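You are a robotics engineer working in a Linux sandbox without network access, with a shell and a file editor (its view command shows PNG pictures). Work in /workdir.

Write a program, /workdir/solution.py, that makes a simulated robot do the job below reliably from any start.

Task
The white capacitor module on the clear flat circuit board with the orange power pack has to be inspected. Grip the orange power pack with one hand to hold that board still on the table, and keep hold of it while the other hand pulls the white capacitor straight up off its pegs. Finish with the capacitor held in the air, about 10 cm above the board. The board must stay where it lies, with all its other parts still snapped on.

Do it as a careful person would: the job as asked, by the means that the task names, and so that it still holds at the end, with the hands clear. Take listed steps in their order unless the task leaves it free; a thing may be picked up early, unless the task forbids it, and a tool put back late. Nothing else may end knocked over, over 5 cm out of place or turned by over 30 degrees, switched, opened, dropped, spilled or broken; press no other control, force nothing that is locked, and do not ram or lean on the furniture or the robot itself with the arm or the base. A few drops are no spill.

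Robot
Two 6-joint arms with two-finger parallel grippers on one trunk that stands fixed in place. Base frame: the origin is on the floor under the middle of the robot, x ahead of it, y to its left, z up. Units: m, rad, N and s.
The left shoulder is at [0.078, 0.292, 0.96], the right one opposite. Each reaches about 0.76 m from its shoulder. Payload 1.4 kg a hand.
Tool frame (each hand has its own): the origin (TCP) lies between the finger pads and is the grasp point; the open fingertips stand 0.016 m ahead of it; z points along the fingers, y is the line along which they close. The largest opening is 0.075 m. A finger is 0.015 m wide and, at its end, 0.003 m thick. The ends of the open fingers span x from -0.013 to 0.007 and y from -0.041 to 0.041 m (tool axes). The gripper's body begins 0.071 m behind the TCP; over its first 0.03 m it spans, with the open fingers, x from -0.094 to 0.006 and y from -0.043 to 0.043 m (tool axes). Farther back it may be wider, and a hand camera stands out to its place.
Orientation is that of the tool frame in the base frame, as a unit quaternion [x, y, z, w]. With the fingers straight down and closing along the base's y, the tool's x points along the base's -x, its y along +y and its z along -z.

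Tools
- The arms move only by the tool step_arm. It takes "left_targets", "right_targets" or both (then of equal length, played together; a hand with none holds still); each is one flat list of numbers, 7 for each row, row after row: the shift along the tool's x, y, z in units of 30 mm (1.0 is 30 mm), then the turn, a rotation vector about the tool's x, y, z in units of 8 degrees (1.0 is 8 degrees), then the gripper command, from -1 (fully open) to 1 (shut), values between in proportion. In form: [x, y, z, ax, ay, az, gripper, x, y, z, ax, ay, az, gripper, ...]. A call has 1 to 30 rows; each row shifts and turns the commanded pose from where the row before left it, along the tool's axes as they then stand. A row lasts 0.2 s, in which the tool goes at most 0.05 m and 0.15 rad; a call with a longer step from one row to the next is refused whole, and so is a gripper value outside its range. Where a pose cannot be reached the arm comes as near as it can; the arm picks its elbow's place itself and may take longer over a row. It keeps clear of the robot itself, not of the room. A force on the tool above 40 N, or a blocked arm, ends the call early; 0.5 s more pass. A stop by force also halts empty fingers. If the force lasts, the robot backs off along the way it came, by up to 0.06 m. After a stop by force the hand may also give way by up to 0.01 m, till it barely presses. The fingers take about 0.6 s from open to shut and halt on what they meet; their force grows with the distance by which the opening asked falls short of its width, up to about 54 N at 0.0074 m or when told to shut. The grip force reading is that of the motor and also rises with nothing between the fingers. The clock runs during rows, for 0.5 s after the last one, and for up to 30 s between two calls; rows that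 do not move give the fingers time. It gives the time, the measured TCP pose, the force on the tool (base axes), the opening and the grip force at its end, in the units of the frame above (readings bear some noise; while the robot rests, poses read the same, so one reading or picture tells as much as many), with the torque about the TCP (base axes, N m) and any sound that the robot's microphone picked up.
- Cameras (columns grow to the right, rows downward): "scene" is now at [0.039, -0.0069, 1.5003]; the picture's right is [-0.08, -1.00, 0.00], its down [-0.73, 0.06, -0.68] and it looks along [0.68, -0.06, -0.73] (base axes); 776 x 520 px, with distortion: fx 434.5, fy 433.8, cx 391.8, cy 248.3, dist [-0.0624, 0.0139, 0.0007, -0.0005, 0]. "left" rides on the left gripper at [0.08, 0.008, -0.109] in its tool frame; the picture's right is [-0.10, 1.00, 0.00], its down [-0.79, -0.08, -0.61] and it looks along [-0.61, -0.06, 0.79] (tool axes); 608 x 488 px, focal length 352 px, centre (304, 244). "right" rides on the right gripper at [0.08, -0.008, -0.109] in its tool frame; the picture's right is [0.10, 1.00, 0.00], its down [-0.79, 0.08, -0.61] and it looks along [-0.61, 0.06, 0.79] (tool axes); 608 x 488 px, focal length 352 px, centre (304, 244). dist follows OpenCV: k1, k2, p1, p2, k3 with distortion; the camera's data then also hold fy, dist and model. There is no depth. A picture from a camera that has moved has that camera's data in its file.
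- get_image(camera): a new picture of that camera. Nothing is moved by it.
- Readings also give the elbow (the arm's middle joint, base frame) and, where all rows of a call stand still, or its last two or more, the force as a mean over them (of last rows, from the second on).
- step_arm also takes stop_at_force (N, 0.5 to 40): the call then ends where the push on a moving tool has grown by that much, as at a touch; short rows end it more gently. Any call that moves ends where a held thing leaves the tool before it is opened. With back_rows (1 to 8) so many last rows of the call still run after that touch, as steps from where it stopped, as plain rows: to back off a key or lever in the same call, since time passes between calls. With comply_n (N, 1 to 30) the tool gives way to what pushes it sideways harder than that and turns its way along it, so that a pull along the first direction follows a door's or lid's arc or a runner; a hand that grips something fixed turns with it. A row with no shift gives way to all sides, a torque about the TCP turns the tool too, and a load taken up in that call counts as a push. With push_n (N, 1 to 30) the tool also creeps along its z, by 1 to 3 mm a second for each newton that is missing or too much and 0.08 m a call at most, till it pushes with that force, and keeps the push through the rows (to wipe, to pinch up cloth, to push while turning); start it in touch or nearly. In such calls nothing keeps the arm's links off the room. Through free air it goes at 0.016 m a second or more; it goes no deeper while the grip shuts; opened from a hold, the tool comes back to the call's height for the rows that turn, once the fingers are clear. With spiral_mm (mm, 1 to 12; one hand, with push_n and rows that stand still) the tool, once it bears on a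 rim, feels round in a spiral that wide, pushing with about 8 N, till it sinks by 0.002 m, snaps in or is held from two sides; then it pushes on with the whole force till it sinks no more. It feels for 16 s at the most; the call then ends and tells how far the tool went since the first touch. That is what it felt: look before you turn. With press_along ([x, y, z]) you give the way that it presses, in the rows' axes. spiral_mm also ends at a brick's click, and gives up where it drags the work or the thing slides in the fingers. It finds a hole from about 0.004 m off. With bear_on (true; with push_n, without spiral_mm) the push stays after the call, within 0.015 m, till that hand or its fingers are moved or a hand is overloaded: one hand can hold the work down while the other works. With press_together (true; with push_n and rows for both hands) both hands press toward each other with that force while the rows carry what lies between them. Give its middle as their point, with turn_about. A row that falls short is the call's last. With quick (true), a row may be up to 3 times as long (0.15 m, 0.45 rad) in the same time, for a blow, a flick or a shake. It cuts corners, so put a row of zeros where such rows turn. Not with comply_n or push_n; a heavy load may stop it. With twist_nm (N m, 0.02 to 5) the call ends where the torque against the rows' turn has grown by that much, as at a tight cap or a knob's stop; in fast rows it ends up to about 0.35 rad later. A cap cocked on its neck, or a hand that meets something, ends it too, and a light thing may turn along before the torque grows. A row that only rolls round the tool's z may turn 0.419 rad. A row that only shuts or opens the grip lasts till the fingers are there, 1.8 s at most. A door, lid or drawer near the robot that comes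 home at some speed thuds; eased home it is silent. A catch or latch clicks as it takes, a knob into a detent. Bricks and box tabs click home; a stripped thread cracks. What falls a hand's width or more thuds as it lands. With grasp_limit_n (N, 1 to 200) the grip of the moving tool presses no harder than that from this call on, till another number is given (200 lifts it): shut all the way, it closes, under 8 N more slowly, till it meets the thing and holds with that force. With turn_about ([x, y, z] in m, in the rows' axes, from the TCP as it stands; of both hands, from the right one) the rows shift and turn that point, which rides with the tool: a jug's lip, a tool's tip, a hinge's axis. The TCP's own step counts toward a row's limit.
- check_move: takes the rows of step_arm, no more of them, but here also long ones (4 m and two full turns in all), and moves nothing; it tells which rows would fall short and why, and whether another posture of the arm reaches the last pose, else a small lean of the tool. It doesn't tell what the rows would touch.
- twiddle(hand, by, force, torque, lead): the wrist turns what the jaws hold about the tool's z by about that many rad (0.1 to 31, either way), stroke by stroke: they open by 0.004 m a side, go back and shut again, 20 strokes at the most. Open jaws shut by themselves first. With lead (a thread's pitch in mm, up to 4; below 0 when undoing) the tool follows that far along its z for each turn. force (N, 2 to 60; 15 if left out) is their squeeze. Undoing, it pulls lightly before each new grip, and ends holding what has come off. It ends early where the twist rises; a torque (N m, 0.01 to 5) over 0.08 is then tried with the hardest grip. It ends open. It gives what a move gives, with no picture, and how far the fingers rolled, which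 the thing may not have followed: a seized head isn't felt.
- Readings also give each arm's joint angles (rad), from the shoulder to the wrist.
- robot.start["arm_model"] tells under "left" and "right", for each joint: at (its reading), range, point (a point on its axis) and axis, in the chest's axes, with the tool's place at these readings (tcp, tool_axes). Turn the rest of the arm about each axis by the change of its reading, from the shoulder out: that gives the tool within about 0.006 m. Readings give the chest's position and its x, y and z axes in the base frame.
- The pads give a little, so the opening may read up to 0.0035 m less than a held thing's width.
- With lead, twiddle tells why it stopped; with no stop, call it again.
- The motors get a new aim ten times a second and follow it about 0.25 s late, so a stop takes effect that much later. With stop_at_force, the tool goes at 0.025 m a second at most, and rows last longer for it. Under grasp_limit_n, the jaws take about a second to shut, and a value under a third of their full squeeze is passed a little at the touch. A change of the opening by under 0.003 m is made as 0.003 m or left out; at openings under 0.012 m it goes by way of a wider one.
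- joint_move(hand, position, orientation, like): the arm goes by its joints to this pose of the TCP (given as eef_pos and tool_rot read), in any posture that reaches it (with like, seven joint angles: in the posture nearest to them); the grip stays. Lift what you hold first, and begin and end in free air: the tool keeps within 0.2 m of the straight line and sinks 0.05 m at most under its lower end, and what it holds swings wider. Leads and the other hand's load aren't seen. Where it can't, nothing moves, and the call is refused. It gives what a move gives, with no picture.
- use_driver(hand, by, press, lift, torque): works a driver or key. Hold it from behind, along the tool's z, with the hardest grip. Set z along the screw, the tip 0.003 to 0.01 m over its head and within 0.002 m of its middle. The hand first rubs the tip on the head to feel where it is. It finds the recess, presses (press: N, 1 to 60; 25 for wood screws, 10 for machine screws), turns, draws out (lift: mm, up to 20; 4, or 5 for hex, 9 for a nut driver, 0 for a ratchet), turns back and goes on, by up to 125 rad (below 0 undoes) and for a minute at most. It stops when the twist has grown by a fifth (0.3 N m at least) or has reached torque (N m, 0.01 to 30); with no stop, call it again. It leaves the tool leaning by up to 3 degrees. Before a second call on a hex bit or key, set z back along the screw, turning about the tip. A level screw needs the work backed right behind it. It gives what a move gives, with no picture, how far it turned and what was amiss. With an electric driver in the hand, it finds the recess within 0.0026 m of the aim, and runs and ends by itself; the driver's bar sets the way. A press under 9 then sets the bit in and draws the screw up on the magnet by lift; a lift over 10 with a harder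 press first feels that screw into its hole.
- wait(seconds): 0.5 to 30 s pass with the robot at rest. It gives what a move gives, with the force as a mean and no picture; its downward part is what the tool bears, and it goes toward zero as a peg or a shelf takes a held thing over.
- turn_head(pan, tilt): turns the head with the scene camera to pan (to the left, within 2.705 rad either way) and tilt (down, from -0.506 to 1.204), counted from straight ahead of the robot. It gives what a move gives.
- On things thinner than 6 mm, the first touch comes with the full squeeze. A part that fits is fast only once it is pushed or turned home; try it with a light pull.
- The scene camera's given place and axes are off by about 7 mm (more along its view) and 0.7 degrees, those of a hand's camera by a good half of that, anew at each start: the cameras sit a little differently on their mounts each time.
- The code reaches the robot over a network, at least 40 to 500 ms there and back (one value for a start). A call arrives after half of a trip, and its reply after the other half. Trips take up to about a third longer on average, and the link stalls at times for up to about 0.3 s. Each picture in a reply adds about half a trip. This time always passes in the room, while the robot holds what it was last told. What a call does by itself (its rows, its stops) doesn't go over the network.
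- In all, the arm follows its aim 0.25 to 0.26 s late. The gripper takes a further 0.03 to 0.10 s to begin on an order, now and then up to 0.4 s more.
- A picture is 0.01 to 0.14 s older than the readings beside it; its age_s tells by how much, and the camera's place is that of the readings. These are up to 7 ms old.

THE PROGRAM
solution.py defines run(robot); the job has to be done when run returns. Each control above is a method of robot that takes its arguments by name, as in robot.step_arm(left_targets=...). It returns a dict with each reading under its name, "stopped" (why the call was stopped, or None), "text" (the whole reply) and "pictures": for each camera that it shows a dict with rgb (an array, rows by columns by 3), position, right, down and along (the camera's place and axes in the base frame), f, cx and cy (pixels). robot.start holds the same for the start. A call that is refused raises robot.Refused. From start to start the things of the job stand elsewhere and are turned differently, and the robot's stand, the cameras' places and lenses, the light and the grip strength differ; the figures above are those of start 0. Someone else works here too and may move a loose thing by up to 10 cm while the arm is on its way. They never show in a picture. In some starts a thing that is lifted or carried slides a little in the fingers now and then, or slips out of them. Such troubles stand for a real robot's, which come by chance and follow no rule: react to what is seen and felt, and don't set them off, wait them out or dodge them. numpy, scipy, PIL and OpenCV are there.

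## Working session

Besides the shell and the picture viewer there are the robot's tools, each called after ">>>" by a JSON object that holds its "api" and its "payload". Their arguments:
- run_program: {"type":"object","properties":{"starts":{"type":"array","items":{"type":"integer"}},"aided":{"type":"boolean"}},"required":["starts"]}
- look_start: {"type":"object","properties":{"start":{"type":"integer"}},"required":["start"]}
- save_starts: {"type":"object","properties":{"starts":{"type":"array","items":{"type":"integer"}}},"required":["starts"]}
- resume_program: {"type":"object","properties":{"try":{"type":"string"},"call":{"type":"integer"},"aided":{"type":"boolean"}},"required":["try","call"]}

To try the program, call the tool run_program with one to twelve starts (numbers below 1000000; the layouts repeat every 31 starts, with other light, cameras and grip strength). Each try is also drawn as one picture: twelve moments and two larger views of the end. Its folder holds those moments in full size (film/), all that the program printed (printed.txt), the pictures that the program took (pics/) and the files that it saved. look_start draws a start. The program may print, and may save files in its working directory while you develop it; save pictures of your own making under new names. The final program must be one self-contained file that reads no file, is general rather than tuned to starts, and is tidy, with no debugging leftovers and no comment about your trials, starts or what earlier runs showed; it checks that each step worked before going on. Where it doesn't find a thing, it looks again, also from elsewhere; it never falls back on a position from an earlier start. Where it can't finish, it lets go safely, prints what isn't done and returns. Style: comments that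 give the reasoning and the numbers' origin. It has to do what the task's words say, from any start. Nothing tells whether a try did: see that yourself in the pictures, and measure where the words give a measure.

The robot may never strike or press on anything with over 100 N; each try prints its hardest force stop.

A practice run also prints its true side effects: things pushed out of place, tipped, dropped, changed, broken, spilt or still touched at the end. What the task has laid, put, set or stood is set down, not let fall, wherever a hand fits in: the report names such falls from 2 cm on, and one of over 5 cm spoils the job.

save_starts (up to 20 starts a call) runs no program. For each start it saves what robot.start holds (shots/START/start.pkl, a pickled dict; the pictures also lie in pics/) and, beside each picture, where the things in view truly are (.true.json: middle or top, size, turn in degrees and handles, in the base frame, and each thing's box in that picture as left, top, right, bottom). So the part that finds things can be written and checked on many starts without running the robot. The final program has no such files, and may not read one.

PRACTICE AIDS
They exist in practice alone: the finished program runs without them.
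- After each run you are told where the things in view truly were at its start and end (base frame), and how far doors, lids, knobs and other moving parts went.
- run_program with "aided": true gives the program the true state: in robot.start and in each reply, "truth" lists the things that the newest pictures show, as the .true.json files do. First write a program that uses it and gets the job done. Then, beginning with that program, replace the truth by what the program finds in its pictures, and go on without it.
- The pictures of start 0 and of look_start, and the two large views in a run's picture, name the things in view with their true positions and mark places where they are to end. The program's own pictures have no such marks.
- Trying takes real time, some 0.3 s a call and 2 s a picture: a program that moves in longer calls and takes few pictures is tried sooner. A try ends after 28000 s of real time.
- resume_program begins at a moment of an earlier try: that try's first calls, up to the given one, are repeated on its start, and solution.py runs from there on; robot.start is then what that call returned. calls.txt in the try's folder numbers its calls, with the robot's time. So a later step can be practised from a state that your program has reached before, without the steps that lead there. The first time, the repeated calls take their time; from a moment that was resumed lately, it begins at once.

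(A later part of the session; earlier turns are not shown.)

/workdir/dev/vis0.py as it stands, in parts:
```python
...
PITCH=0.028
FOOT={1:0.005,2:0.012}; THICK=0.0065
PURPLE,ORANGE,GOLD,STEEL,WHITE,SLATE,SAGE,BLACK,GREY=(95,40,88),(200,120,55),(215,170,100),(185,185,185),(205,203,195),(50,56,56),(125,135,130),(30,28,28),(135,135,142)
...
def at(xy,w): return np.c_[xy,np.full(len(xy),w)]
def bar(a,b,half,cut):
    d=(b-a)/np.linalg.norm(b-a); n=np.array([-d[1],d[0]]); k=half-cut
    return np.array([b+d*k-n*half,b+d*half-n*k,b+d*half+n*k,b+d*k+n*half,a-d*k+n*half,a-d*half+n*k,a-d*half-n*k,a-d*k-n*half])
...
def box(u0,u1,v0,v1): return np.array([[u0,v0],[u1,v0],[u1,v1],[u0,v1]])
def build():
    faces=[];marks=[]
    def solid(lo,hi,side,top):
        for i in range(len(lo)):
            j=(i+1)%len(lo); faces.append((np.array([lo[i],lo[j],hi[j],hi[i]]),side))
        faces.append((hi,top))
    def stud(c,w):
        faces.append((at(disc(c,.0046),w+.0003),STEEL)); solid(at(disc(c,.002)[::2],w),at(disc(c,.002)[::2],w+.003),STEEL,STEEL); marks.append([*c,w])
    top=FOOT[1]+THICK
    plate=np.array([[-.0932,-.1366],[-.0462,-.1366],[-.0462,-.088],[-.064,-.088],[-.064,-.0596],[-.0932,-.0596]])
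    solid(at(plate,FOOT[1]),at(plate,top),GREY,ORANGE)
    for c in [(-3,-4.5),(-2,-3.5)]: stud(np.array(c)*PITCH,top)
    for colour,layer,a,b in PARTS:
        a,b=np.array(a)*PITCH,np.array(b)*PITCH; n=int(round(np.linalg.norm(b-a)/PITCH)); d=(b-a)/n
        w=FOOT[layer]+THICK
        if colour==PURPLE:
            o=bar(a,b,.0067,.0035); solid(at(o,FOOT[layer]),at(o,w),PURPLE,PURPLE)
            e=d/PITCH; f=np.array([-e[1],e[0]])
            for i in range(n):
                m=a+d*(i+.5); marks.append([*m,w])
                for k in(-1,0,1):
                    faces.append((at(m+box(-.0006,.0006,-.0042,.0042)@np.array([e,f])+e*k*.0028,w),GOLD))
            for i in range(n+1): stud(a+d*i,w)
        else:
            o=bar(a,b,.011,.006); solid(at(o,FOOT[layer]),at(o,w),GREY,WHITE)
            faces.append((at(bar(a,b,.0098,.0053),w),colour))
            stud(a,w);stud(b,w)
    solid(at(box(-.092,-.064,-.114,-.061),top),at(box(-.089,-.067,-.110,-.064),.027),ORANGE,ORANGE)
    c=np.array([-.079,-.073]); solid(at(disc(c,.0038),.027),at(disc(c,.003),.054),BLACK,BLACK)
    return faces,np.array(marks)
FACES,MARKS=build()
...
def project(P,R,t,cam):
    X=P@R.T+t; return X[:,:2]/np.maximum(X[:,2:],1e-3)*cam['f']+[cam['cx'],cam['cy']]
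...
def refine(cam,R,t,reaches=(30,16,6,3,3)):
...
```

View /workdir/m.png

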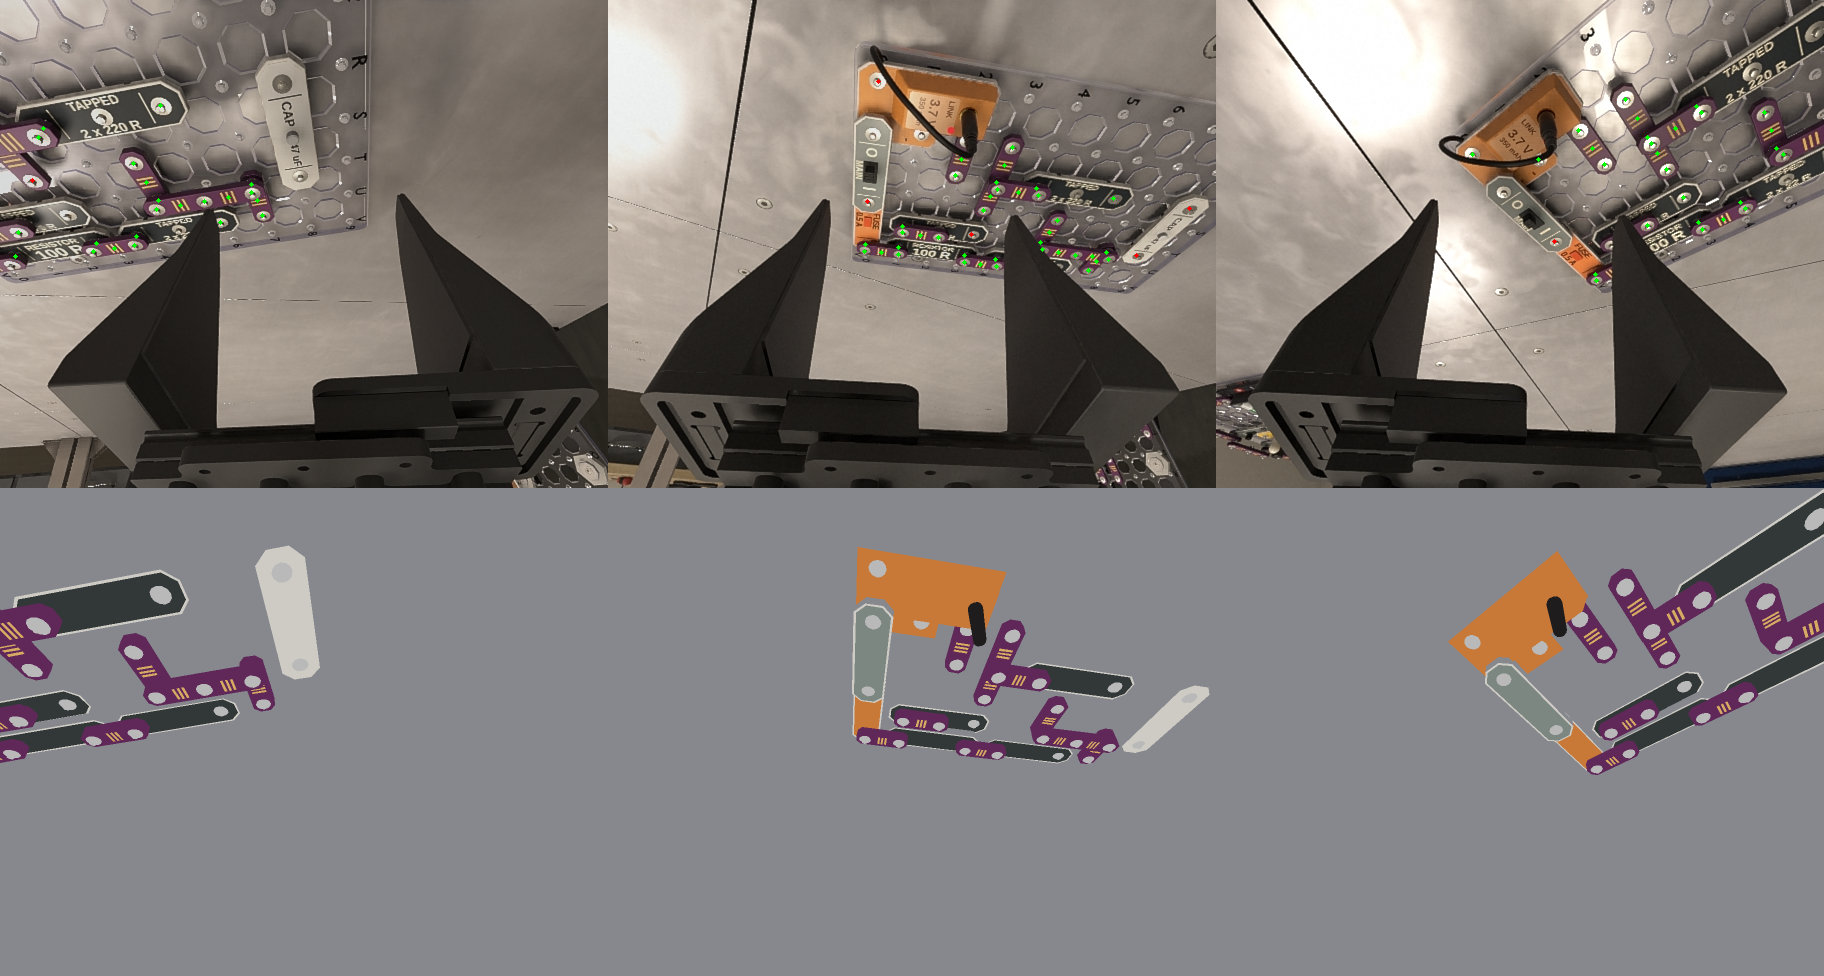

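```bash
cd /workdir; cat > dev/t2.py <<'E'
exec(open('dev/base.py').read()); exec(open('dev/vis0.py').read())
out=pickle.load(open('dev/poses.pkl','rb'))
def ov(k,x0,y0,w=200,h=150,Z=4):
    run,i,hh,c,R,t,M,e=out[k]
    im=cv2.resize(c['rgb'][y0:y0+h,x0:x0+w,::-1],None,fx=Z,fy=Z,interpolation=cv2.INTER_CUBIC)
    for f,col in FACES:
        q=((project(f,R,t,c)-[x0,y0]+.5)*Z-.5)
        q=np.round(q*16).astype(np.int32)
        if cv2.contourArea(q,True)<0: cv2.polylines(im,[q],True,(0,255,0),1,cv2.LINE_AA,4)
    return im
cv2.imwrite('m.png',np.vstack([np.hstack([ov(4,230,30),ov(6,250,110)]),np.hstack([ov(2,160,65),ov(9,200,200)]),np.hstack([ov(2,0,80),ov(5,220,50)])]))
E
python3 dev/t2.py
```

```text
(no output)
```

View /workdir/m.png

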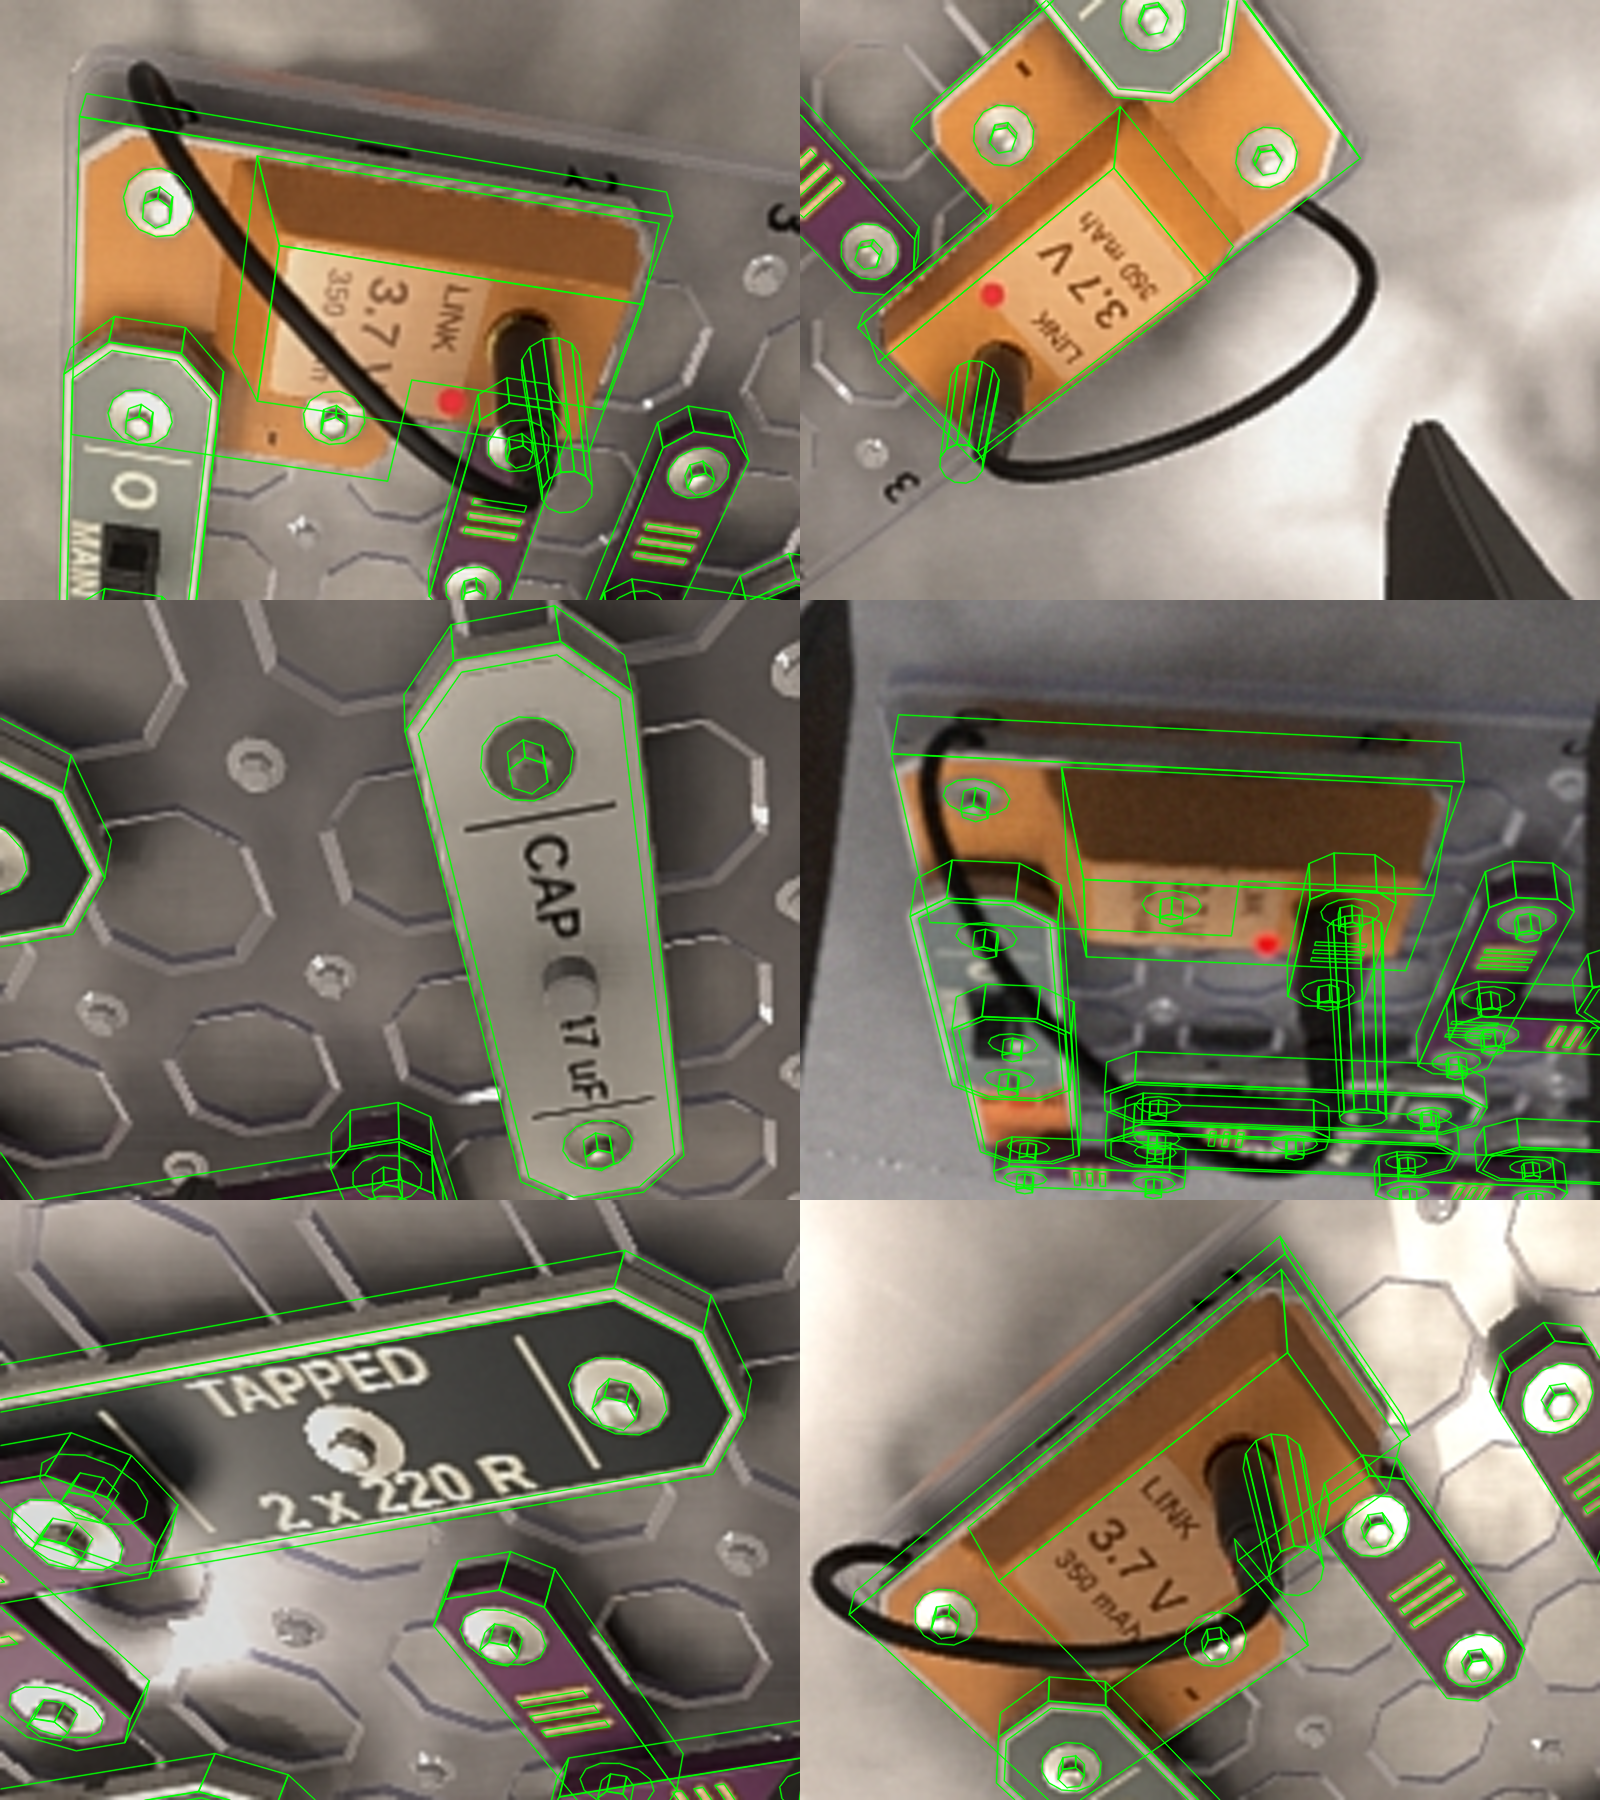

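```bash
cd /workdir; cat > dev/t3.py <<'E'
exec(open('dev/base.py').read())
def tips(grey,Rc,pc,cam,gap):
    out=[]
    for sy in(-1,1):
        X=Rc.T@(np.array([0.004,sy*gap/2,0.016])-pc); u=X[:2]/X[2]*cam['f']+[cam['cx'],cam['cy']]
        x0,y0=int(u[0])-45,int(u[1])-35; Z=4
        W=cv2.resize(cv2.GaussianBlur(grey,(0,0),0.7)[y0:y0+100,x0:x0+90],None,fx=Z,fy=Z,interpolation=cv2.INTER_LINEAR)
        dark=np.percentile(W[-30*Z:],15); light=np.median(W[10*Z:45*Z])
        if light<1.8*dark+10: return None
        m=cv2.morphologyEx((W<(dark+light)/2).astype(np.uint8),cv2.MORPH_OPEN,cv2.getStructuringElement(cv2.MORPH_ELLIPSE,(3*Z+1,3*Z+1)))
        n,lab=cv2.connectedComponents(m); k=np.bincount(lab[-1],minlength=2)[1:].argmax()+1; m=lab==k
        top=np.flatnonzero(m.any(1))[0]
        if top==0 or top+13*Z>len(m): return None
        rows=[np.flatnonzero(m[r]) for r in range(top+8*Z,top+13*Z)]
        inner=np.mean([r[-1]+.5 if sy<0 else r[0]-.5 for r in rows]); wid=np.mean([len(r) for r in rows])/Z
        out.append([x0+(inner+.5)/Z-.5,y0+top/Z-.5,wid])
    return np.array(out)
def solve(o,Rc,pc,cam,gap):
    def res(d):
        r=[]
        for sy,(u,v,_) in zip((-1,1),o):
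            A=Rc.T@(np.array([0.004,sy*(gap/2+.001),0.016])-pc-d); B=Rc.T@(np.array([-0.001,sy*gap/2,0.016])-pc-d)
            r+=[A[1]/A[2]*cam['f']+cam['cy']-v,B[0]/B[2]*cam['f']+cam['cx']-u]
        return r
    s=least_squares(res,np.zeros(3),x_scale=1e-3); return s.x,s.fun
def mount(st,h,c):
    R=Rot.from_quat(st[h+'_tool_rot']).as_matrix(); p=np.array(st[h+'_eef_pos'])
    return R.T@np.c_[c['right'],c['down'],c['along']],R.T@(c['position']-p)
D=[]
for s in range(31):
    st=pickle.load(open(f'shots/{s}/start.pkl','rb'))
    for h in('left','right'):
        c=st['pictures'][h]; Rc,pc=mount(st,h,c)
        o=tips(c['rgb'].astype(np.float32).mean(2),Rc,pc,c,0.075)
        if o is not None:
            d,r=solve(o,Rc,pc,c,0.075); print(s,h,o.ravel().round(1),(Rc.T@d*1e3).round(1),r.round(1)); D.append(Rc.T@d*1e3)
print(np.median(D,0),np.mean(D,0),np.std(D,0),len(D))
for run in('003_start0','004_start4'):
  L=pickle.load(open(f'runs/{run}/log.pkl','rb'))
  for i,r in enumerate(L[:25]):
    if 'left_eef_pos' in r: last=r
    for h,c in r['pictures'].items():
        if h=='scene':continue
        Rc,pc=mount(last,h,c); o=tips(c['rgb'].astype(np.float32).mean(2),Rc,pc,c,0.075)
        if o is not None:
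            d,r=solve(o,Rc,pc,c,0.075); print(run,i,h,o.ravel().round(1),((pc+d)*1e3).round(1),r.round(1))
E
python3 dev/t3.py
```

```text
0 left [215.6 208.8  16.8 396.  193.   16.1] [-0.2  1.4  3.1] [ 0.2  0.  -0.2 -0. ]
1 left [213.6 228.   17.2 406.4 211.2  16.9] [-1.9 -6.8 12.7] [-0.1 -0.   0.1  0. ]
1 right [211.3 196.5  14.3 386.5 213.   14.4] [ 0.6  0.4 -1.2] [ 0.5 -0.  -0.6  0.1]
2 left [224.4 206.5  16.  400.  191.2  16.5] [-2.4  2.8 -1.1] [ 0.2  0.  -0.2 -0. ]
3 left [223.  214.2  15.8 394.  198.2  15.5] [-1.2  0.4 -4.9] [-0.6 -0.   0.5  0. ]
3 right [208.8 176.8  17.5 404.2 193.8  18.9] [-0.9  6.6 14.4] [-0.5  0.1  0.6 -0.1]
4 left [216.8 217.8  14.6 392.6 201.2  14.7] [ 0.5 -2.4 -0.8] [-0.6 -0.1  0.6  0.1]
5 left [219.3 204.5  17.  396.8 188.8  16.6] [-0.6  3.4  0.5] [ 0.  0. -0. -0.]
5 right [206.3 190.2  17.  391.4 205.8  16.8] [2.5 1.7 6. ] [-0.5  0.   0.6 -0.1]
6 left [206.9 211.5  17.4 390.  196.5  16.2] [ 2.8 -0.4  5.4] [ 0.5  0.  -0.5 -0. ]
7 right [212.8 195.2  14.9 386.8 210.8  16.4] [ 2.1  1.4 -2.3] [ 0. -0. -0.  0.]
8 left [222.1 214.2  15.8 401.2 196.8  16.7] [-3.  -0.3  1.8] [-0.8 -0.1  0.8  0.1]
9 left [209.2 218.5  17.2 396.4 201.8  16.2] [ 1.5 -3.2  8.1] [-0.2 -0.   0.2  0. ]
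9 right [208.6 188.   16.2 392.4 203.8  16.6] [2.  2.9 4.9] [-0.4  0.   0.4 -0. ]
10 left [213.8 209.5  16.8 397.  193.8  16.7] [0.3 0.5 5. ] [ 0.3  0.  -0.3 -0. ]
11 left [229.2 210.5  15.2 407.5 193.8  17.1] [-5.4  0.7  1.1] [-0.4 -0.   0.4  0. ]
11 right [209.9 186.2  16.9 394.  202.5  17.3] [-0.5  3.3  5.5] [-0.1  0.   0.1 -0. ]
12 left [208.9 204.   16.8 386.9 188.8  15.2] [3.1 3.4 1.3] [ 0.4  0.  -0.4 -0. ]
13 left [213.5 206.8  15.4 382.5 193.2  14.3] [ 3.3  3.  -6.6] [ 0.8  0.1 -0.8 -0.1]
14 left [206.2 213.8  16.9 389.3 196.5  15.4] [ 3.  -1.   5.6] [-0.6 -0.1  0.6  0.1]
16 left [203.5 205.5  17.8 388.  186.8  15.6] [4.1 3.  6.8] [-1.1 -0.1  1.   0.1]
17 left [207.6 212.5  17.2 390.6 196.5  15.8] [ 3.1 -0.1  5.5] [ 0.3  0.  -0.3 -0. ]
18 left [209.9 201.5  17.3 386.8 185.   16.2] [2.8 4.9 0.6] [-0.2 -0.   0.2  0. ]
19 left [218.6 206.2  17.  393.8 188.8  16.4] [ 0.   3.3 -1.3] [-1.2 -0.1  1.2  0.1]
20 left [219.8 208.8  15.7 397.9 193.   15.5] [-1.3  1.7  1. ] [ 0.1  0.  -0.1 -0. ]
23 left [227.5 205.2  15.9 404.1 188.   17. ] [-3.9  3.7 -0.5] [-0.9 -0.1  0.9  0.1]
23 right [212.1 204.   15.6 394.2 220.2  16.8] [ 0.9 -3.1  4.3] [ 0.2 -0.  -0.2  0. ]
24 left [203.5 201.   17.3 387.  184.2  15.6] [4.2 4.  5.9] [ 0.  0. -0. -0.]
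24 right [215.2 195.8  15.8 394.5 213.5  17.1] [-0.3 -0.7  1.5] [ 0.9 -0.1 -1.   0.1]
25 left [210.7 205.   16.9 384.8 187.2  15.5] [ 3.3  4.1 -1.8] [-1.2 -0.1  1.1  0.1]
27 left [202.7 200.   18.1 402.4 179.5  18.3] [ 1.4  3.5 17.6] [-1.1 -0.1  1.1  0.1]
28 left [216.8 203.8  17.  394.9 187.5  16.4] [0.1 3.9 1.3] [-0. -0.  0.  0.]
29 left [204.1 209.   17.8 389.4 192.2  15.8] [3.3 1.2 7.4] [ 0.  0. -0. -0.]
29 right [216.1 194.8  14.9 386.6 208.   14. ] [ 0.3  3.2 -4.9] [-0.8  0.1  0.8 -0.1]
[0.5392 1.6847 1.6512] [0.7009 1.4878 2.9901] [2.321  2.662  5.2114] 34
003_start0 0 left [215.6 208.8  16.8 396.  193.   16.1] [  77.1    7.2 -107.6] [ 0.2  0.  -0.2 -0. ]
003_start0 5 left [215.5 208.5  16.5 396.1 193.2  16.2] [  77.3    7.3 -107.3] [ 0.5  0.  -0.4 -0. ]
003_start0 7 left [232.9 208.   28.3 396.2 193.2  16. ] [  86.     4.  -120.6] [-0.3 -0.   0.3  0. ]
003_start0 9 left [258.5 192.   15.4 396.  193.   16.2] [  99.3   -2.7 -151.7] [ 6.6  0.6 -6.5 -0.6]
003_start0 12 right [221.5 198.8  15.  393.8 208.   37.9] [  81.7  -10.2 -112.9] [-2.9  0.3  3.  -0.3]
003_start0 14 right [221.6 198.8  15.1 399.7 214.5  16.7] [  79.8  -11.4 -107.3] [ 0.2 -0.  -0.2  0. ]
003_start0 16 right [221.5 198.8  14.9 389.8 202.8  34.4] [  82.8   -9.5 -117.2] [-5.3  0.5  5.5 -0.5]
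004_start4 0 left [216.8 217.8  14.6 392.6 201.2  14.7] [  81.9    8.2 -108.4] [-0.6 -0.1  0.6  0.1]
004_start4 4 right [212.1 196.8  16.1 391.5 213.5  27.9] [  79.2   -7.5 -106.9] [ 0.4 -0.  -0.4  0. ]
004_start4 6 right [212.1 196.8  16.  399.7 213.5  17.6] [  75.6   -8.6 -101.5] [-0.  0.  0. -0.]
004_start4 8 right [212.2 196.8  16.  399.6 213.2  17.6] [  75.6   -9.3 -101.6] [-0.  0.  0. -0.]
004_start4 10 right [212.2 196.8  16.1 400.2 214.2  17.1] [  75.3   -8.8 -101.2] [ 0.3 -0.  -0.3  0. ]
004_start4 14 right [212.3 197.   16.8 400.2 213.2  17.3] [  75.3   -9.1 -101.3] [-0.1  0.   0.1 -0. ]
004_start4 16 right [212.9 196.5  16.8 399.9 213.8  17.2] [  75.6   -9.3 -101.9] [ 0.5 -0.  -0.5  0. ]
004_start4 18 right [212.3 196.5  16.1 433.6 182.    6.3] [ 60.5 -13.1 -87.6] [-16.9   1.6  17.6  -1.7]
004_start4 20 right [212.3 197.   16.3 398.5 212.5  19.5] [  75.9   -8.4 -102.7] [-0.5  0.   0.5 -0. ]
004_start4 22 right [259.  196.5  89.3 399.9 213.5  17.3] [  97.5  -23.7 -140.4] [ 2.2 -0.2 -2.2  0.2]
004_start4 24 right [212.2 196.5  16.2 390.7 195.5  15.8] [  77.3   -7.1 -111.1] [-8.4  0.8  8.7 -0.8]
```

```bash
cd /workdir; python3 - <<'E'
s=open('dev/vis0.py').read()
s=s.replace("""    plate=np.array([[-.0932,-.1366],[-.0462,-.1366],[-.0462,-.088],[-.064,-.088],[-.064,-.0596],[-.0932,-.0596]])
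    solid(at(plate,FOOT[1]),at(plate,top),GREY,ORANGE)""","""    for o in (bar(np.array([-.083,-.126]),np.array([-.056,-.126]),.0098,.004),bar(np.array([-.056,-.126]),np.array([-.056,-.098]),.0098,.004)):
        faces.append((at(o,top),ORANGE))""")
s=s.replace("box(-.092,-.064,-.114,-.061),top),at(box(-.089,-.067,-.110,-.064),.027)","box(-.092,-.064,-.1165,-.0615),top),at(box(-.0895,-.0675,-.110,-.065),.026)").replace("[-.079,-.073]","[-.080,-.077]")
s=s.replace("            stud(a,w);stud(b,w)","""            stud(a,w);stud(b,w)
            e=d/PITCH; f=np.array([-e[1],e[0]])
            for k in(-1,1): faces.append((at((a+b)/2+box(-.0004,.0004,-.0075,.0075)@np.array([e,f])+e*k*.0202,w),BLACK if colour in(WHITE,ORANGE) else WHITE))""")
open('dev/vis0.py','w').write(s)
E
python3 dev/t1.py | head -14
cat > dev/ctl0.py <<'E'
import pickle
np.set_printoptions(precision=2, suppress=True, linewidth=200)
def Rz(a): return Rot.from_euler('z',a).as_matrix()
def Ry(a): return Rot.from_euler('y',a).as_matrix()
def Rx(a): return Rot.from_euler('x',a).as_matrix()
def rv(R): return Rot.from_matrix(R).as_rotvec()
def leaning(l,roll=0): return Rx(np.radians(roll))@Ry(np.pi-np.radians(l))
TIP=np.array([0.0055,0,0.016])
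def tips(grey,Rc,pc,cam,gap):
    out=[]
    for sy in(-1,1):
        X=Rc.T@(TIP+[0,sy*gap/2,0]-pc); u=X[:2]/X[2]*cam['f']+[cam['cx'],cam['cy']]
        x0,y0=int(u[0])-45,int(u[1])-35; Z=4
        W=cv2.resize(cv2.GaussianBlur(grey,(0,0),0.7)[y0:y0+100,x0:x0+90],None,fx=Z,fy=Z,interpolation=cv2.INTER_LINEAR)
        dark=np.percentile(W[-30*Z:],15); light=np.median(W[10*Z:45*Z])
        if light<1.8*dark+10: return None
        m=cv2.morphologyEx((W<(dark+light)/2).astype(np.uint8),cv2.MORPH_OPEN,cv2.getStructuringElement(cv2.MORPH_ELLIPSE,(3*Z+1,3*Z+1)))
        n,lab=cv2.connectedComponents(m); k=np.bincount(lab[-1],minlength=2)[1:].argmax()+1; m=lab==k
        top=np.flatnonzero(m.any(1))[0]
        if top==0 or top+13*Z>len(m): return None
        rows=[np.flatnonzero(m[r]) for r in range(top+8*Z,top+13*Z)]
        inner=np.mean([r[-1]+.5 if sy<0 else r[0]-.5 for r in rows]); wid=np.mean([len(r) for r in rows])/Z
        if not 13<wid<20: return None
        out.append([x0+(inner+.5)/Z-.5,y0+top/Z-.5])
    def res(d):
        r=[]
        for sy,(u,v) in zip((-1,1),out):
            A=Rc.T@(TIP+[0,sy*(gap/2+.001),0]-pc-d); B=Rc.T@(TIP+[-0.005,sy*gap/2,0]-pc-d)
            r+=[A[1]/A[2]*cam['f']+cam['cy']-v,B[0]/B[2]*cam['f']+cam['cx']-u]
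        return r
    s=least_squares(res,np.zeros(3),x_scale=1e-3)
    return pc+s.x if np.abs(s.fun).max()<2 else None
class Rig:
    def __init__(s,robot): s.r=robot; s.now=robot.start; s.log=[robot.start]
    def call(s,name,**k):
        r=getattr(s.r,name)(**k); s.log.append(r)
        if 'left_eef_pos' in r: s.now=r
        if name=='step_arm':
            extra=[l for l in r['text'].split('\n') if not any(l.startswith(p) for p in('clock','left_','right_','chest','head','left joints','right joints'))]
            if extra: print('   !!',len(s.log)-1,extra)
        return r
class Hand:
    def __init__(s,rig,h):
        s.rig,s.h=rig,h; s.grip=-1; s.cmd=s.pose()
        c=rig.now['pictures'].get(h) or s.picture(); p,R=s.pose()
        s.Rc=R.T@np.c_[c['right'],c['down'],c['along']]; s.pc0=s.pc=R.T@(c['position']-p); s.bright=c['rgb'].mean(2).astype(np.float32); s.cal=False
        s.E=np.eye(3)
    def pose(s): return np.array(s.rig.now[s.h+'_eef_pos']),Rot.from_quat(s.rig.now[s.h+'_tool_rot']).as_matrix()
    def read(s,k): return s.rig.now[s.h+'_'+k]
    def picture(s): return s.rig.call('get_image',camera=s.h)['pictures'][s.h]
    def goal(s,tip,R): return s.o+Rz(s.yaw)@(np.array(tip)-R@TIP),s.E.T@Rz(s.yaw)@R
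    def rows(s,p,R,n):
        p0,R0=s.cmd; r=rv(R0.T@R)/n; out=[]
        for i in range(n):
            out+=[*(R0.T@(p-p0)/n/0.03),*(np.degrees(r)/8),s.grip]; R0=R0@Rot.from_rotvec(r).as_matrix()
        return [float(x) for x in out]
    def move(s,p,R,step=0.03,hold=0,**kw):
        n=int(np.ceil(max(np.linalg.norm(p-s.cmd[0])/step,np.linalg.norm(rv(s.cmd[1].T@R))/0.12,1)))
        r=s.rig.call('step_arm',**{s.h+'_targets':s.rows(p,R,n)+([0]*6+[s.grip])*hold},**kw); s.cmd=(p,R)
        pm,Rm=s.pose()
        print(len(s.rig.log)-1,s.h,'tip',s.tip()*1e3,'lag',(pm-p)*1e3,np.degrees(rv(Rm@R.T)),'F',s.read('force'),'M',s.read('moment'),'gap',s.read('finger_gap'),s.read('gripper_force'),r['stopped'],'t',r['clock'])
        if r['stopped'] or 'out of reach' in r['text']: s.cmd=s.pose()
        return r
    def tip(s):
        p,R=s.pose(); return Rz(s.yaw).T@(p-s.o+s.E@R@TIP)
    def settle(s,p,R,step=0.03,tol=0.0008,n=4,**kw):
        for i in range(n):
            pm,Rm=s.pose(); e=p-pm; er=R@Rm.T
            if np.linalg.norm(e)<tol and np.linalg.norm(rv(er))<0.015: break
            if np.linalg.norm(e)>0.015 : s.move(p,R,step,**kw)
            else: s.move(s.cmd[0]+e,er@s.cmd[1],step,**kw)
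    def look(s,update=True):
        c=s.picture(); p,Rm=s.pose()
        if not s.cal and s.read('finger_gap')>0.074:
            s.bright=np.maximum(s.bright,c['rgb'].mean(2).astype(np.float32)); pc=tips(s.bright,s.Rc,s.pc0,c,s.read('finger_gap'))
            print('   cal',None if pc is None else pc*1e3)
            if pc is not None: s.pc=pc; s.cal=True
        Rt=s.E@Rm; A=(Rt@s.Rc).T
        R,t,M,e=refine(c,A@Rz(s.yaw),A@(s.o-p-Rt@s.pc))
        Rb=R.T@s.Rc.T; pb=-R.T@t-Rb@s.pc   # tool in the board's frame
        B=Rm@Rb.T; yaw=np.arctan2(B[1,0]-B[0,1],B[0,0]+B[1,1])
        o=p-Rz(yaw)@pb; E=Rz(yaw)@B.T
        print('  ',len(s.rig.log)-1,s.h,'look',(e<1.2).sum(),len(e),'tip',(pb+Rb@TIP)*1e3,'rot',np.degrees(rv(Rb@Ry(np.pi).T)),'o',o*1e3,'yaw',round(np.degrees(yaw),2),'E',np.degrees(rv(E)))
        if update and (e<1.2).sum()>=8: s.o,s.yaw,s.E=o,yaw,E
    def opening(s,g,hold=2,**kw):
        s.grip=float(1-2*g/0.075); s.move(*s.cmd,hold=hold,**kw)
def scene(rig,o,yaw):
    c=dict(rig.call('get_image',camera='scene')['pictures']['scene'])
    for t in rig.log[-1].get('truth',[]):
        if t['name'] in('circuit board','capacitor module','power pack'): print('      truth',t['name'],t['centre'],t['yaw'],t['tilt'])
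def truth(rig):
    for t in rig.log[-1].get('truth',[]):
        if t['name'] in('circuit board','capacitor module','power pack'): print('      truth',t['name'],t['centre'],t['yaw'],t['tilt'])
E
cat > dev/exp1.py <<'E'
def run(robot):
    rig=Rig(robot); L,R=Hand(rig,'left'),Hand(rig,'right')
    T={t['name']:t for t in robot.start['truth']}
    for h in(L,R): h.o=np.r_[T['circuit board']['centre'][:2],0.8]; h.yaw=np.radians(T['circuit board']['yaw'])
    try:
        RL=leaning(18); RR=leaning(20)
        L.move(*L.goal([-0.02,0.098,0.12],RL)); L.look()
        R.move(*R.goal([-0.085,-0.089,0.10],RR)); R.look()
        R.settle(*R.goal([-0.085,-0.089,0.05],RR)); R.look()
        R.settle(*R.goal([-0.085,-0.089,0.03],RR),step=0.01); R.look()
        R.opening(0.066)
        R.settle(*R.goal([-0.085,-0.089,0.016],RR),step=0.005); R.look()
        R.opening(0,hold=4); R.look(False); truth(rig)
        down=R.cmd[1].T@[0,0,-1]
        R.move(*R.cmd,hold=10,push_n=15,bear_on=True,press_along=[float(x) for x in down]); print(rig.now['text']); R.look(False); truth(rig)
        L.settle(*L.goal([-0.004,0.098,0.05],RL)); L.look()
        L.opening(0.038)
        L.settle(*L.goal([-0.004,0.098,0.02],RL),step=0.01); L.look()
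        L.settle(*L.goal([-0.004,0.098,0.008],RL),step=0.004); L.look()
        for i in range(4):
            L.move(L.cmd[0]-[0,0,0.002],L.cmd[1])
        L.look()
        L.opening(0,hold=4); L.look(False); truth(rig)
        for i in range(10):
            L.move(L.cmd[0]+[0,0,0.004],L.cmd[1],step=0.002); print('      R',R.tip()*1e3,R.read('force'),R.read('moment'))
            R.look(False); truth(rig)
        L.move(*L.goal([-0.004,0.098,0.105],RL),step=0.01); L.look(False); truth(rig)
    finally: pickle.dump(rig.log,open('log.pkl','wb'))
E
cat dev/vis0.py dev/ctl0.py dev/exp1.py > solution.py
```

```text
003_start0 5 left 38 38 0.42 rot err [ 3.7817 -0.0098 -2.811 ] tcp err [ 1.4488 -0.1069 -0.8832] 0.34
003_start0 7 left 23 23 0.47 rot err [ 4.2503 -0.1945 -2.5428] tcp err [-0.1919 -1.1598 -1.1599] 0.33
003_start0 9 left 17 15 0.6 rot err [ 4.0001  0.1993 -2.6743] tcp err [ 0.2177 -0.7481 -0.9952] 0.29
003_start0 12 right 41 40 0.28 rot err [-1.2424  0.8378  3.0176] tcp err [ 2.4139 -4.4407 -1.6874] 0.35
003_start0 14 right 42 40 0.41 rot err [-1.2809  0.7239  3.1558] tcp err [ 0.6459 -3.3227 -2.9112] 0.4
003_start0 16 right 28 28 0.32 rot err [-0.7831  0.9866  3.2136] tcp err [-4.4664 -1.957  -3.4259] 0.34
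003_start0 20 right 37 36 0.24 rot err [-0.9066  0.1075  2.7924] tcp err [ 4.1499  5.2592 -2.1589] 0.36
004_start4 2 left 1 0 0 rot err [ 0.5945  1.0127 -1.8505] tcp err [-213.4009   67.2129  156.7824] 0.23
004_start4 4 right 31 30 0.42 rot err [-0.6941  2.7477 -2.0296] tcp err [ 3.7936 -2.962  -5.0176] 0.34
004_start4 6 right 25 22 0.55 rot err [-0.6222  2.5538 -2.2513] tcp err [ 2.542  -3.7892 -5.6472] 0.37
004_start4 8 right 29 19 0.92 rot err [-0.1804  2.2181 -1.8988] tcp err [ 3.9412 -3.5741 -7.8566] 0.38
004_start4 10 right 43 39 0.68 rot err [-0.5728  2.6157 -2.1059] tcp err [ 3.0803 -2.0997 -6.5543] 0.36
004_start4 12 right 30 29 0.35 rot err [-0.3484  2.1542 -2.3188] tcp err [ 3.9465 -6.2879 -6.879 ] 0.33
004_start4 14 right 4 0 0 rot err [0. 0. 0.] tcp err [-0.0103 -0.0234 -0.0276] 0.05
```

>>> {"api": "run_program", "payload": {"starts": [0], "aided": true}}

```text
start 0: the program ran to its end; ended at 82 s after 65 calls; force stops 0; side effects: power pack is still touched; pack lead is still touched; picture: runs/005_start0/film.png
truly, at the start (base frame, m): power pack middle [0.508, -0.066, 0.816], turned 20.0 degrees; capacitor module middle [0.506, 0.142, 0.81], turned 20.0 degrees; tapped resistor middle [0.509, 0.054, 0.81], turned 20.0 degrees; upper medium link middle [0.552, 0.099, 0.817], turned 20.0 degrees; short link middle [0.556, 0.13, 0.81], turned 20.0 degrees; short link middle [0.523, 0.014, 0.817], turned 20.0 degrees; short link middle [0.548, 0.068, 0.81], turned 20.0 degrees; circuit board middle [0.54, 0.05, 0.804], turned 20.0 degrees; jack plug middle [0.491, -0.05, 0.835], turned 20.0 degrees; lower medium link middle [0.528, 0.001, 0.81], turned 20.0 degrees; lead middle [0.488, -0.085, 0.843]; tapped resistor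 middle [0.588, 0.082, 0.81], turned 20.0 degrees; short link middle [0.524, -0.03, 0.81], turned 20.0 degrees; short link middle [0.602, 0.043, 0.817], turned 20.0 degrees; tapped resistor middle [0.59, -0.006, 0.81], turned 20.0 degrees; short link middle [0.595, -0.019, 0.817], turned 20.0 degrees
truly, at the end (base frame, m): power pack middle [0.519, -0.061, 0.816], turned 20.0 degrees; capacitor module middle [0.51, 0.145, 0.902], turned 20.0 degrees; jack plug middle [0.501, -0.044, 0.835], turned 20.0 degrees; lead middle [0.498, -0.08, 0.843]; short link middle [0.535, -0.024, 0.81], turned 20.0 degrees; slide switch module middle [0.567, -0.072, 0.817], turned 20.0 degrees; lower medium link middle [0.538, 0.007, 0.81], turned 20.0 degrees; short link middle [0.533, 0.02, 0.817], turned 20.0 degrees; short link middle [0.605, -0.013, 0.817], turned 20.0 degrees; tapped resistor middle [0.601, 0.0, 0.81], turned 20.0 degrees; upper medium link middle [0.562, 0.105, 0.817], turned 20.0 degrees; short link middle [0.565, 0.136, 0.81], turned 20.0 degrees; tapped resistor middle [0.519, 0.059, 0.81], turned 20.0 degrees; fuse module middle [0.62, -0.053, 0.81], turned 20.0 degrees; circuit board middle [0.55, 0.056, 0.804], turned 20.0 degrees; short link middle [0.558, 0.074, 0.81], turned 20.0 degrees
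truly, parts that move: main switch slides from 0 (shut) to 6 (open) mm: 0 at the start, 0 to 0 on the way, 0 at the end
2.78  15.81] lag [-2.54  2.11 -9.85] [ 0.65  0.85 -0.12] F [0.2, 0.2, -2.7] M [0.03, -0.05, -0.03] gap 0.0213 53.9 None t 70.6
      R [-76.97 -88.61  12.38] [-4.7, -3.1, 15.8] [-0.27, 0.17, -0.01]
   57 right look 15 16 tip [-87.23 -90.3   14.94] rot [ -0.7  -22.74   0.29] o [555.95  55.04 797.08] yaw 17.25 E [-2.2   0.86  0.  ]
      truth power pack [0.518, -0.061, 0.816] 20.0 0
      truth capacitor module [0.507, 0.148, 0.82] 20.0 2
      truth circuit board [0.549, 0.055, 0.804] 20.0 0
58 left tip [ -7.66 103.33  19.81] lag [-3.14  2.41 -9.85] [ 0.74  0.98 -0.1 ] F [1.5, -0.5, -3.1] M [0.01, -0.08, -0.03] gap 0.0213 54.2 None t 72.9
      R [-76.62 -88.61  12.38] [-5.5, -1.7, 15.9] [-0.31, 0.17, 0.02]
   59 right look 14 16 tip [-87.34 -90.38  15.11] rot [ -0.72 -22.77   0.37] o [556.48  55.17 796.92] yaw 17.19 E [-2.24  0.93  0.  ]
      truth power pack [0.518, -0.061, 0.816] 20.0 0
      truth capacitor module [0.508, 0.148, 0.825] 20.0 2
      truth circuit board [0.549, 0.055, 0.804] 20.0 0
60 left tip [ -6.97 102.39  23.91] lag [-2.14  1.81 -9.75] [ 0.74  0.98 -0.1 ] F [0.2, 0.9, -1.8] M [-0.01, -0.03, -0.03] gap 0.0213 54.2 None t 75.3
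      R [-76.3  -88.28  12.48] [-5.6, -2.7, 16.3] [-0.26, 0.19, -0.04]
   61 right look 14 16 tip [-87.46 -90.29  15.2 ] rot [ -0.75 -22.81   0.3 ] o [556.65  55.61 796.93] yaw 17.28 E [-2.24  0.92  0.  ]
      truth power pack [0.518, -0.061, 0.816] 20.0 0
      truth capacitor module [0.507, 0.148, 0.828] 20.0 2
      truth circuit board [0.549, 0.056, 0.804] 20.0 0
62 left tip [ -7.54 102.84  28.31] lag [-2.84  2.01 -9.35] [ 0.74  0.98 -0.1 ] F [0.0, 1.0, -2.2] M [0.04, -0.07, 0.02] gap 0.0213 53.6 None t 77.6
      R [-76.08 -88.25  12.48] [-4.6, -1.1, 15.9] [-0.31, 0.12, 0.01]
   63 right look 14 17 tip [-87.8  -90.32  15.17] rot [ -0.75 -22.88   0.25] o [557.11  55.89 796.96] yaw 17.32 E [-2.21  0.85  0.  ]
      truth power pack [0.519, -0.061, 0.816] 20.0 0
      truth capacitor module [0.507, 0.148, 0.833] 20.0 2
      truth circuit board [0.55, 0.056, 0.804] 20.0 0
64 left tip [-5.4  99.47 96.  ] lag [-1.53  0.68 -9.01] [ 0.44  1.11 -0.04] F [-6.5, 2.3, -3.6] M [-0.01, -0.09, -0.05] gap 0.0213 54.5 None t 80.8
   65 left look 29 30 tip [-12.82  97.8   96.41] rot [  1.1  -18.23  -0.06] o [553.82  56.76 799.78] yaw 22.61 E [ 3.85 -0.1  -0.  ]
      truth power pack [0.519, -0.061, 0.816] 20.0 0
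      truth capacitor module [0.51, 0.145, 0.902] 20.0 1
      truth circuit board [0.55, 0.056, 0.804] 20.0 0
```

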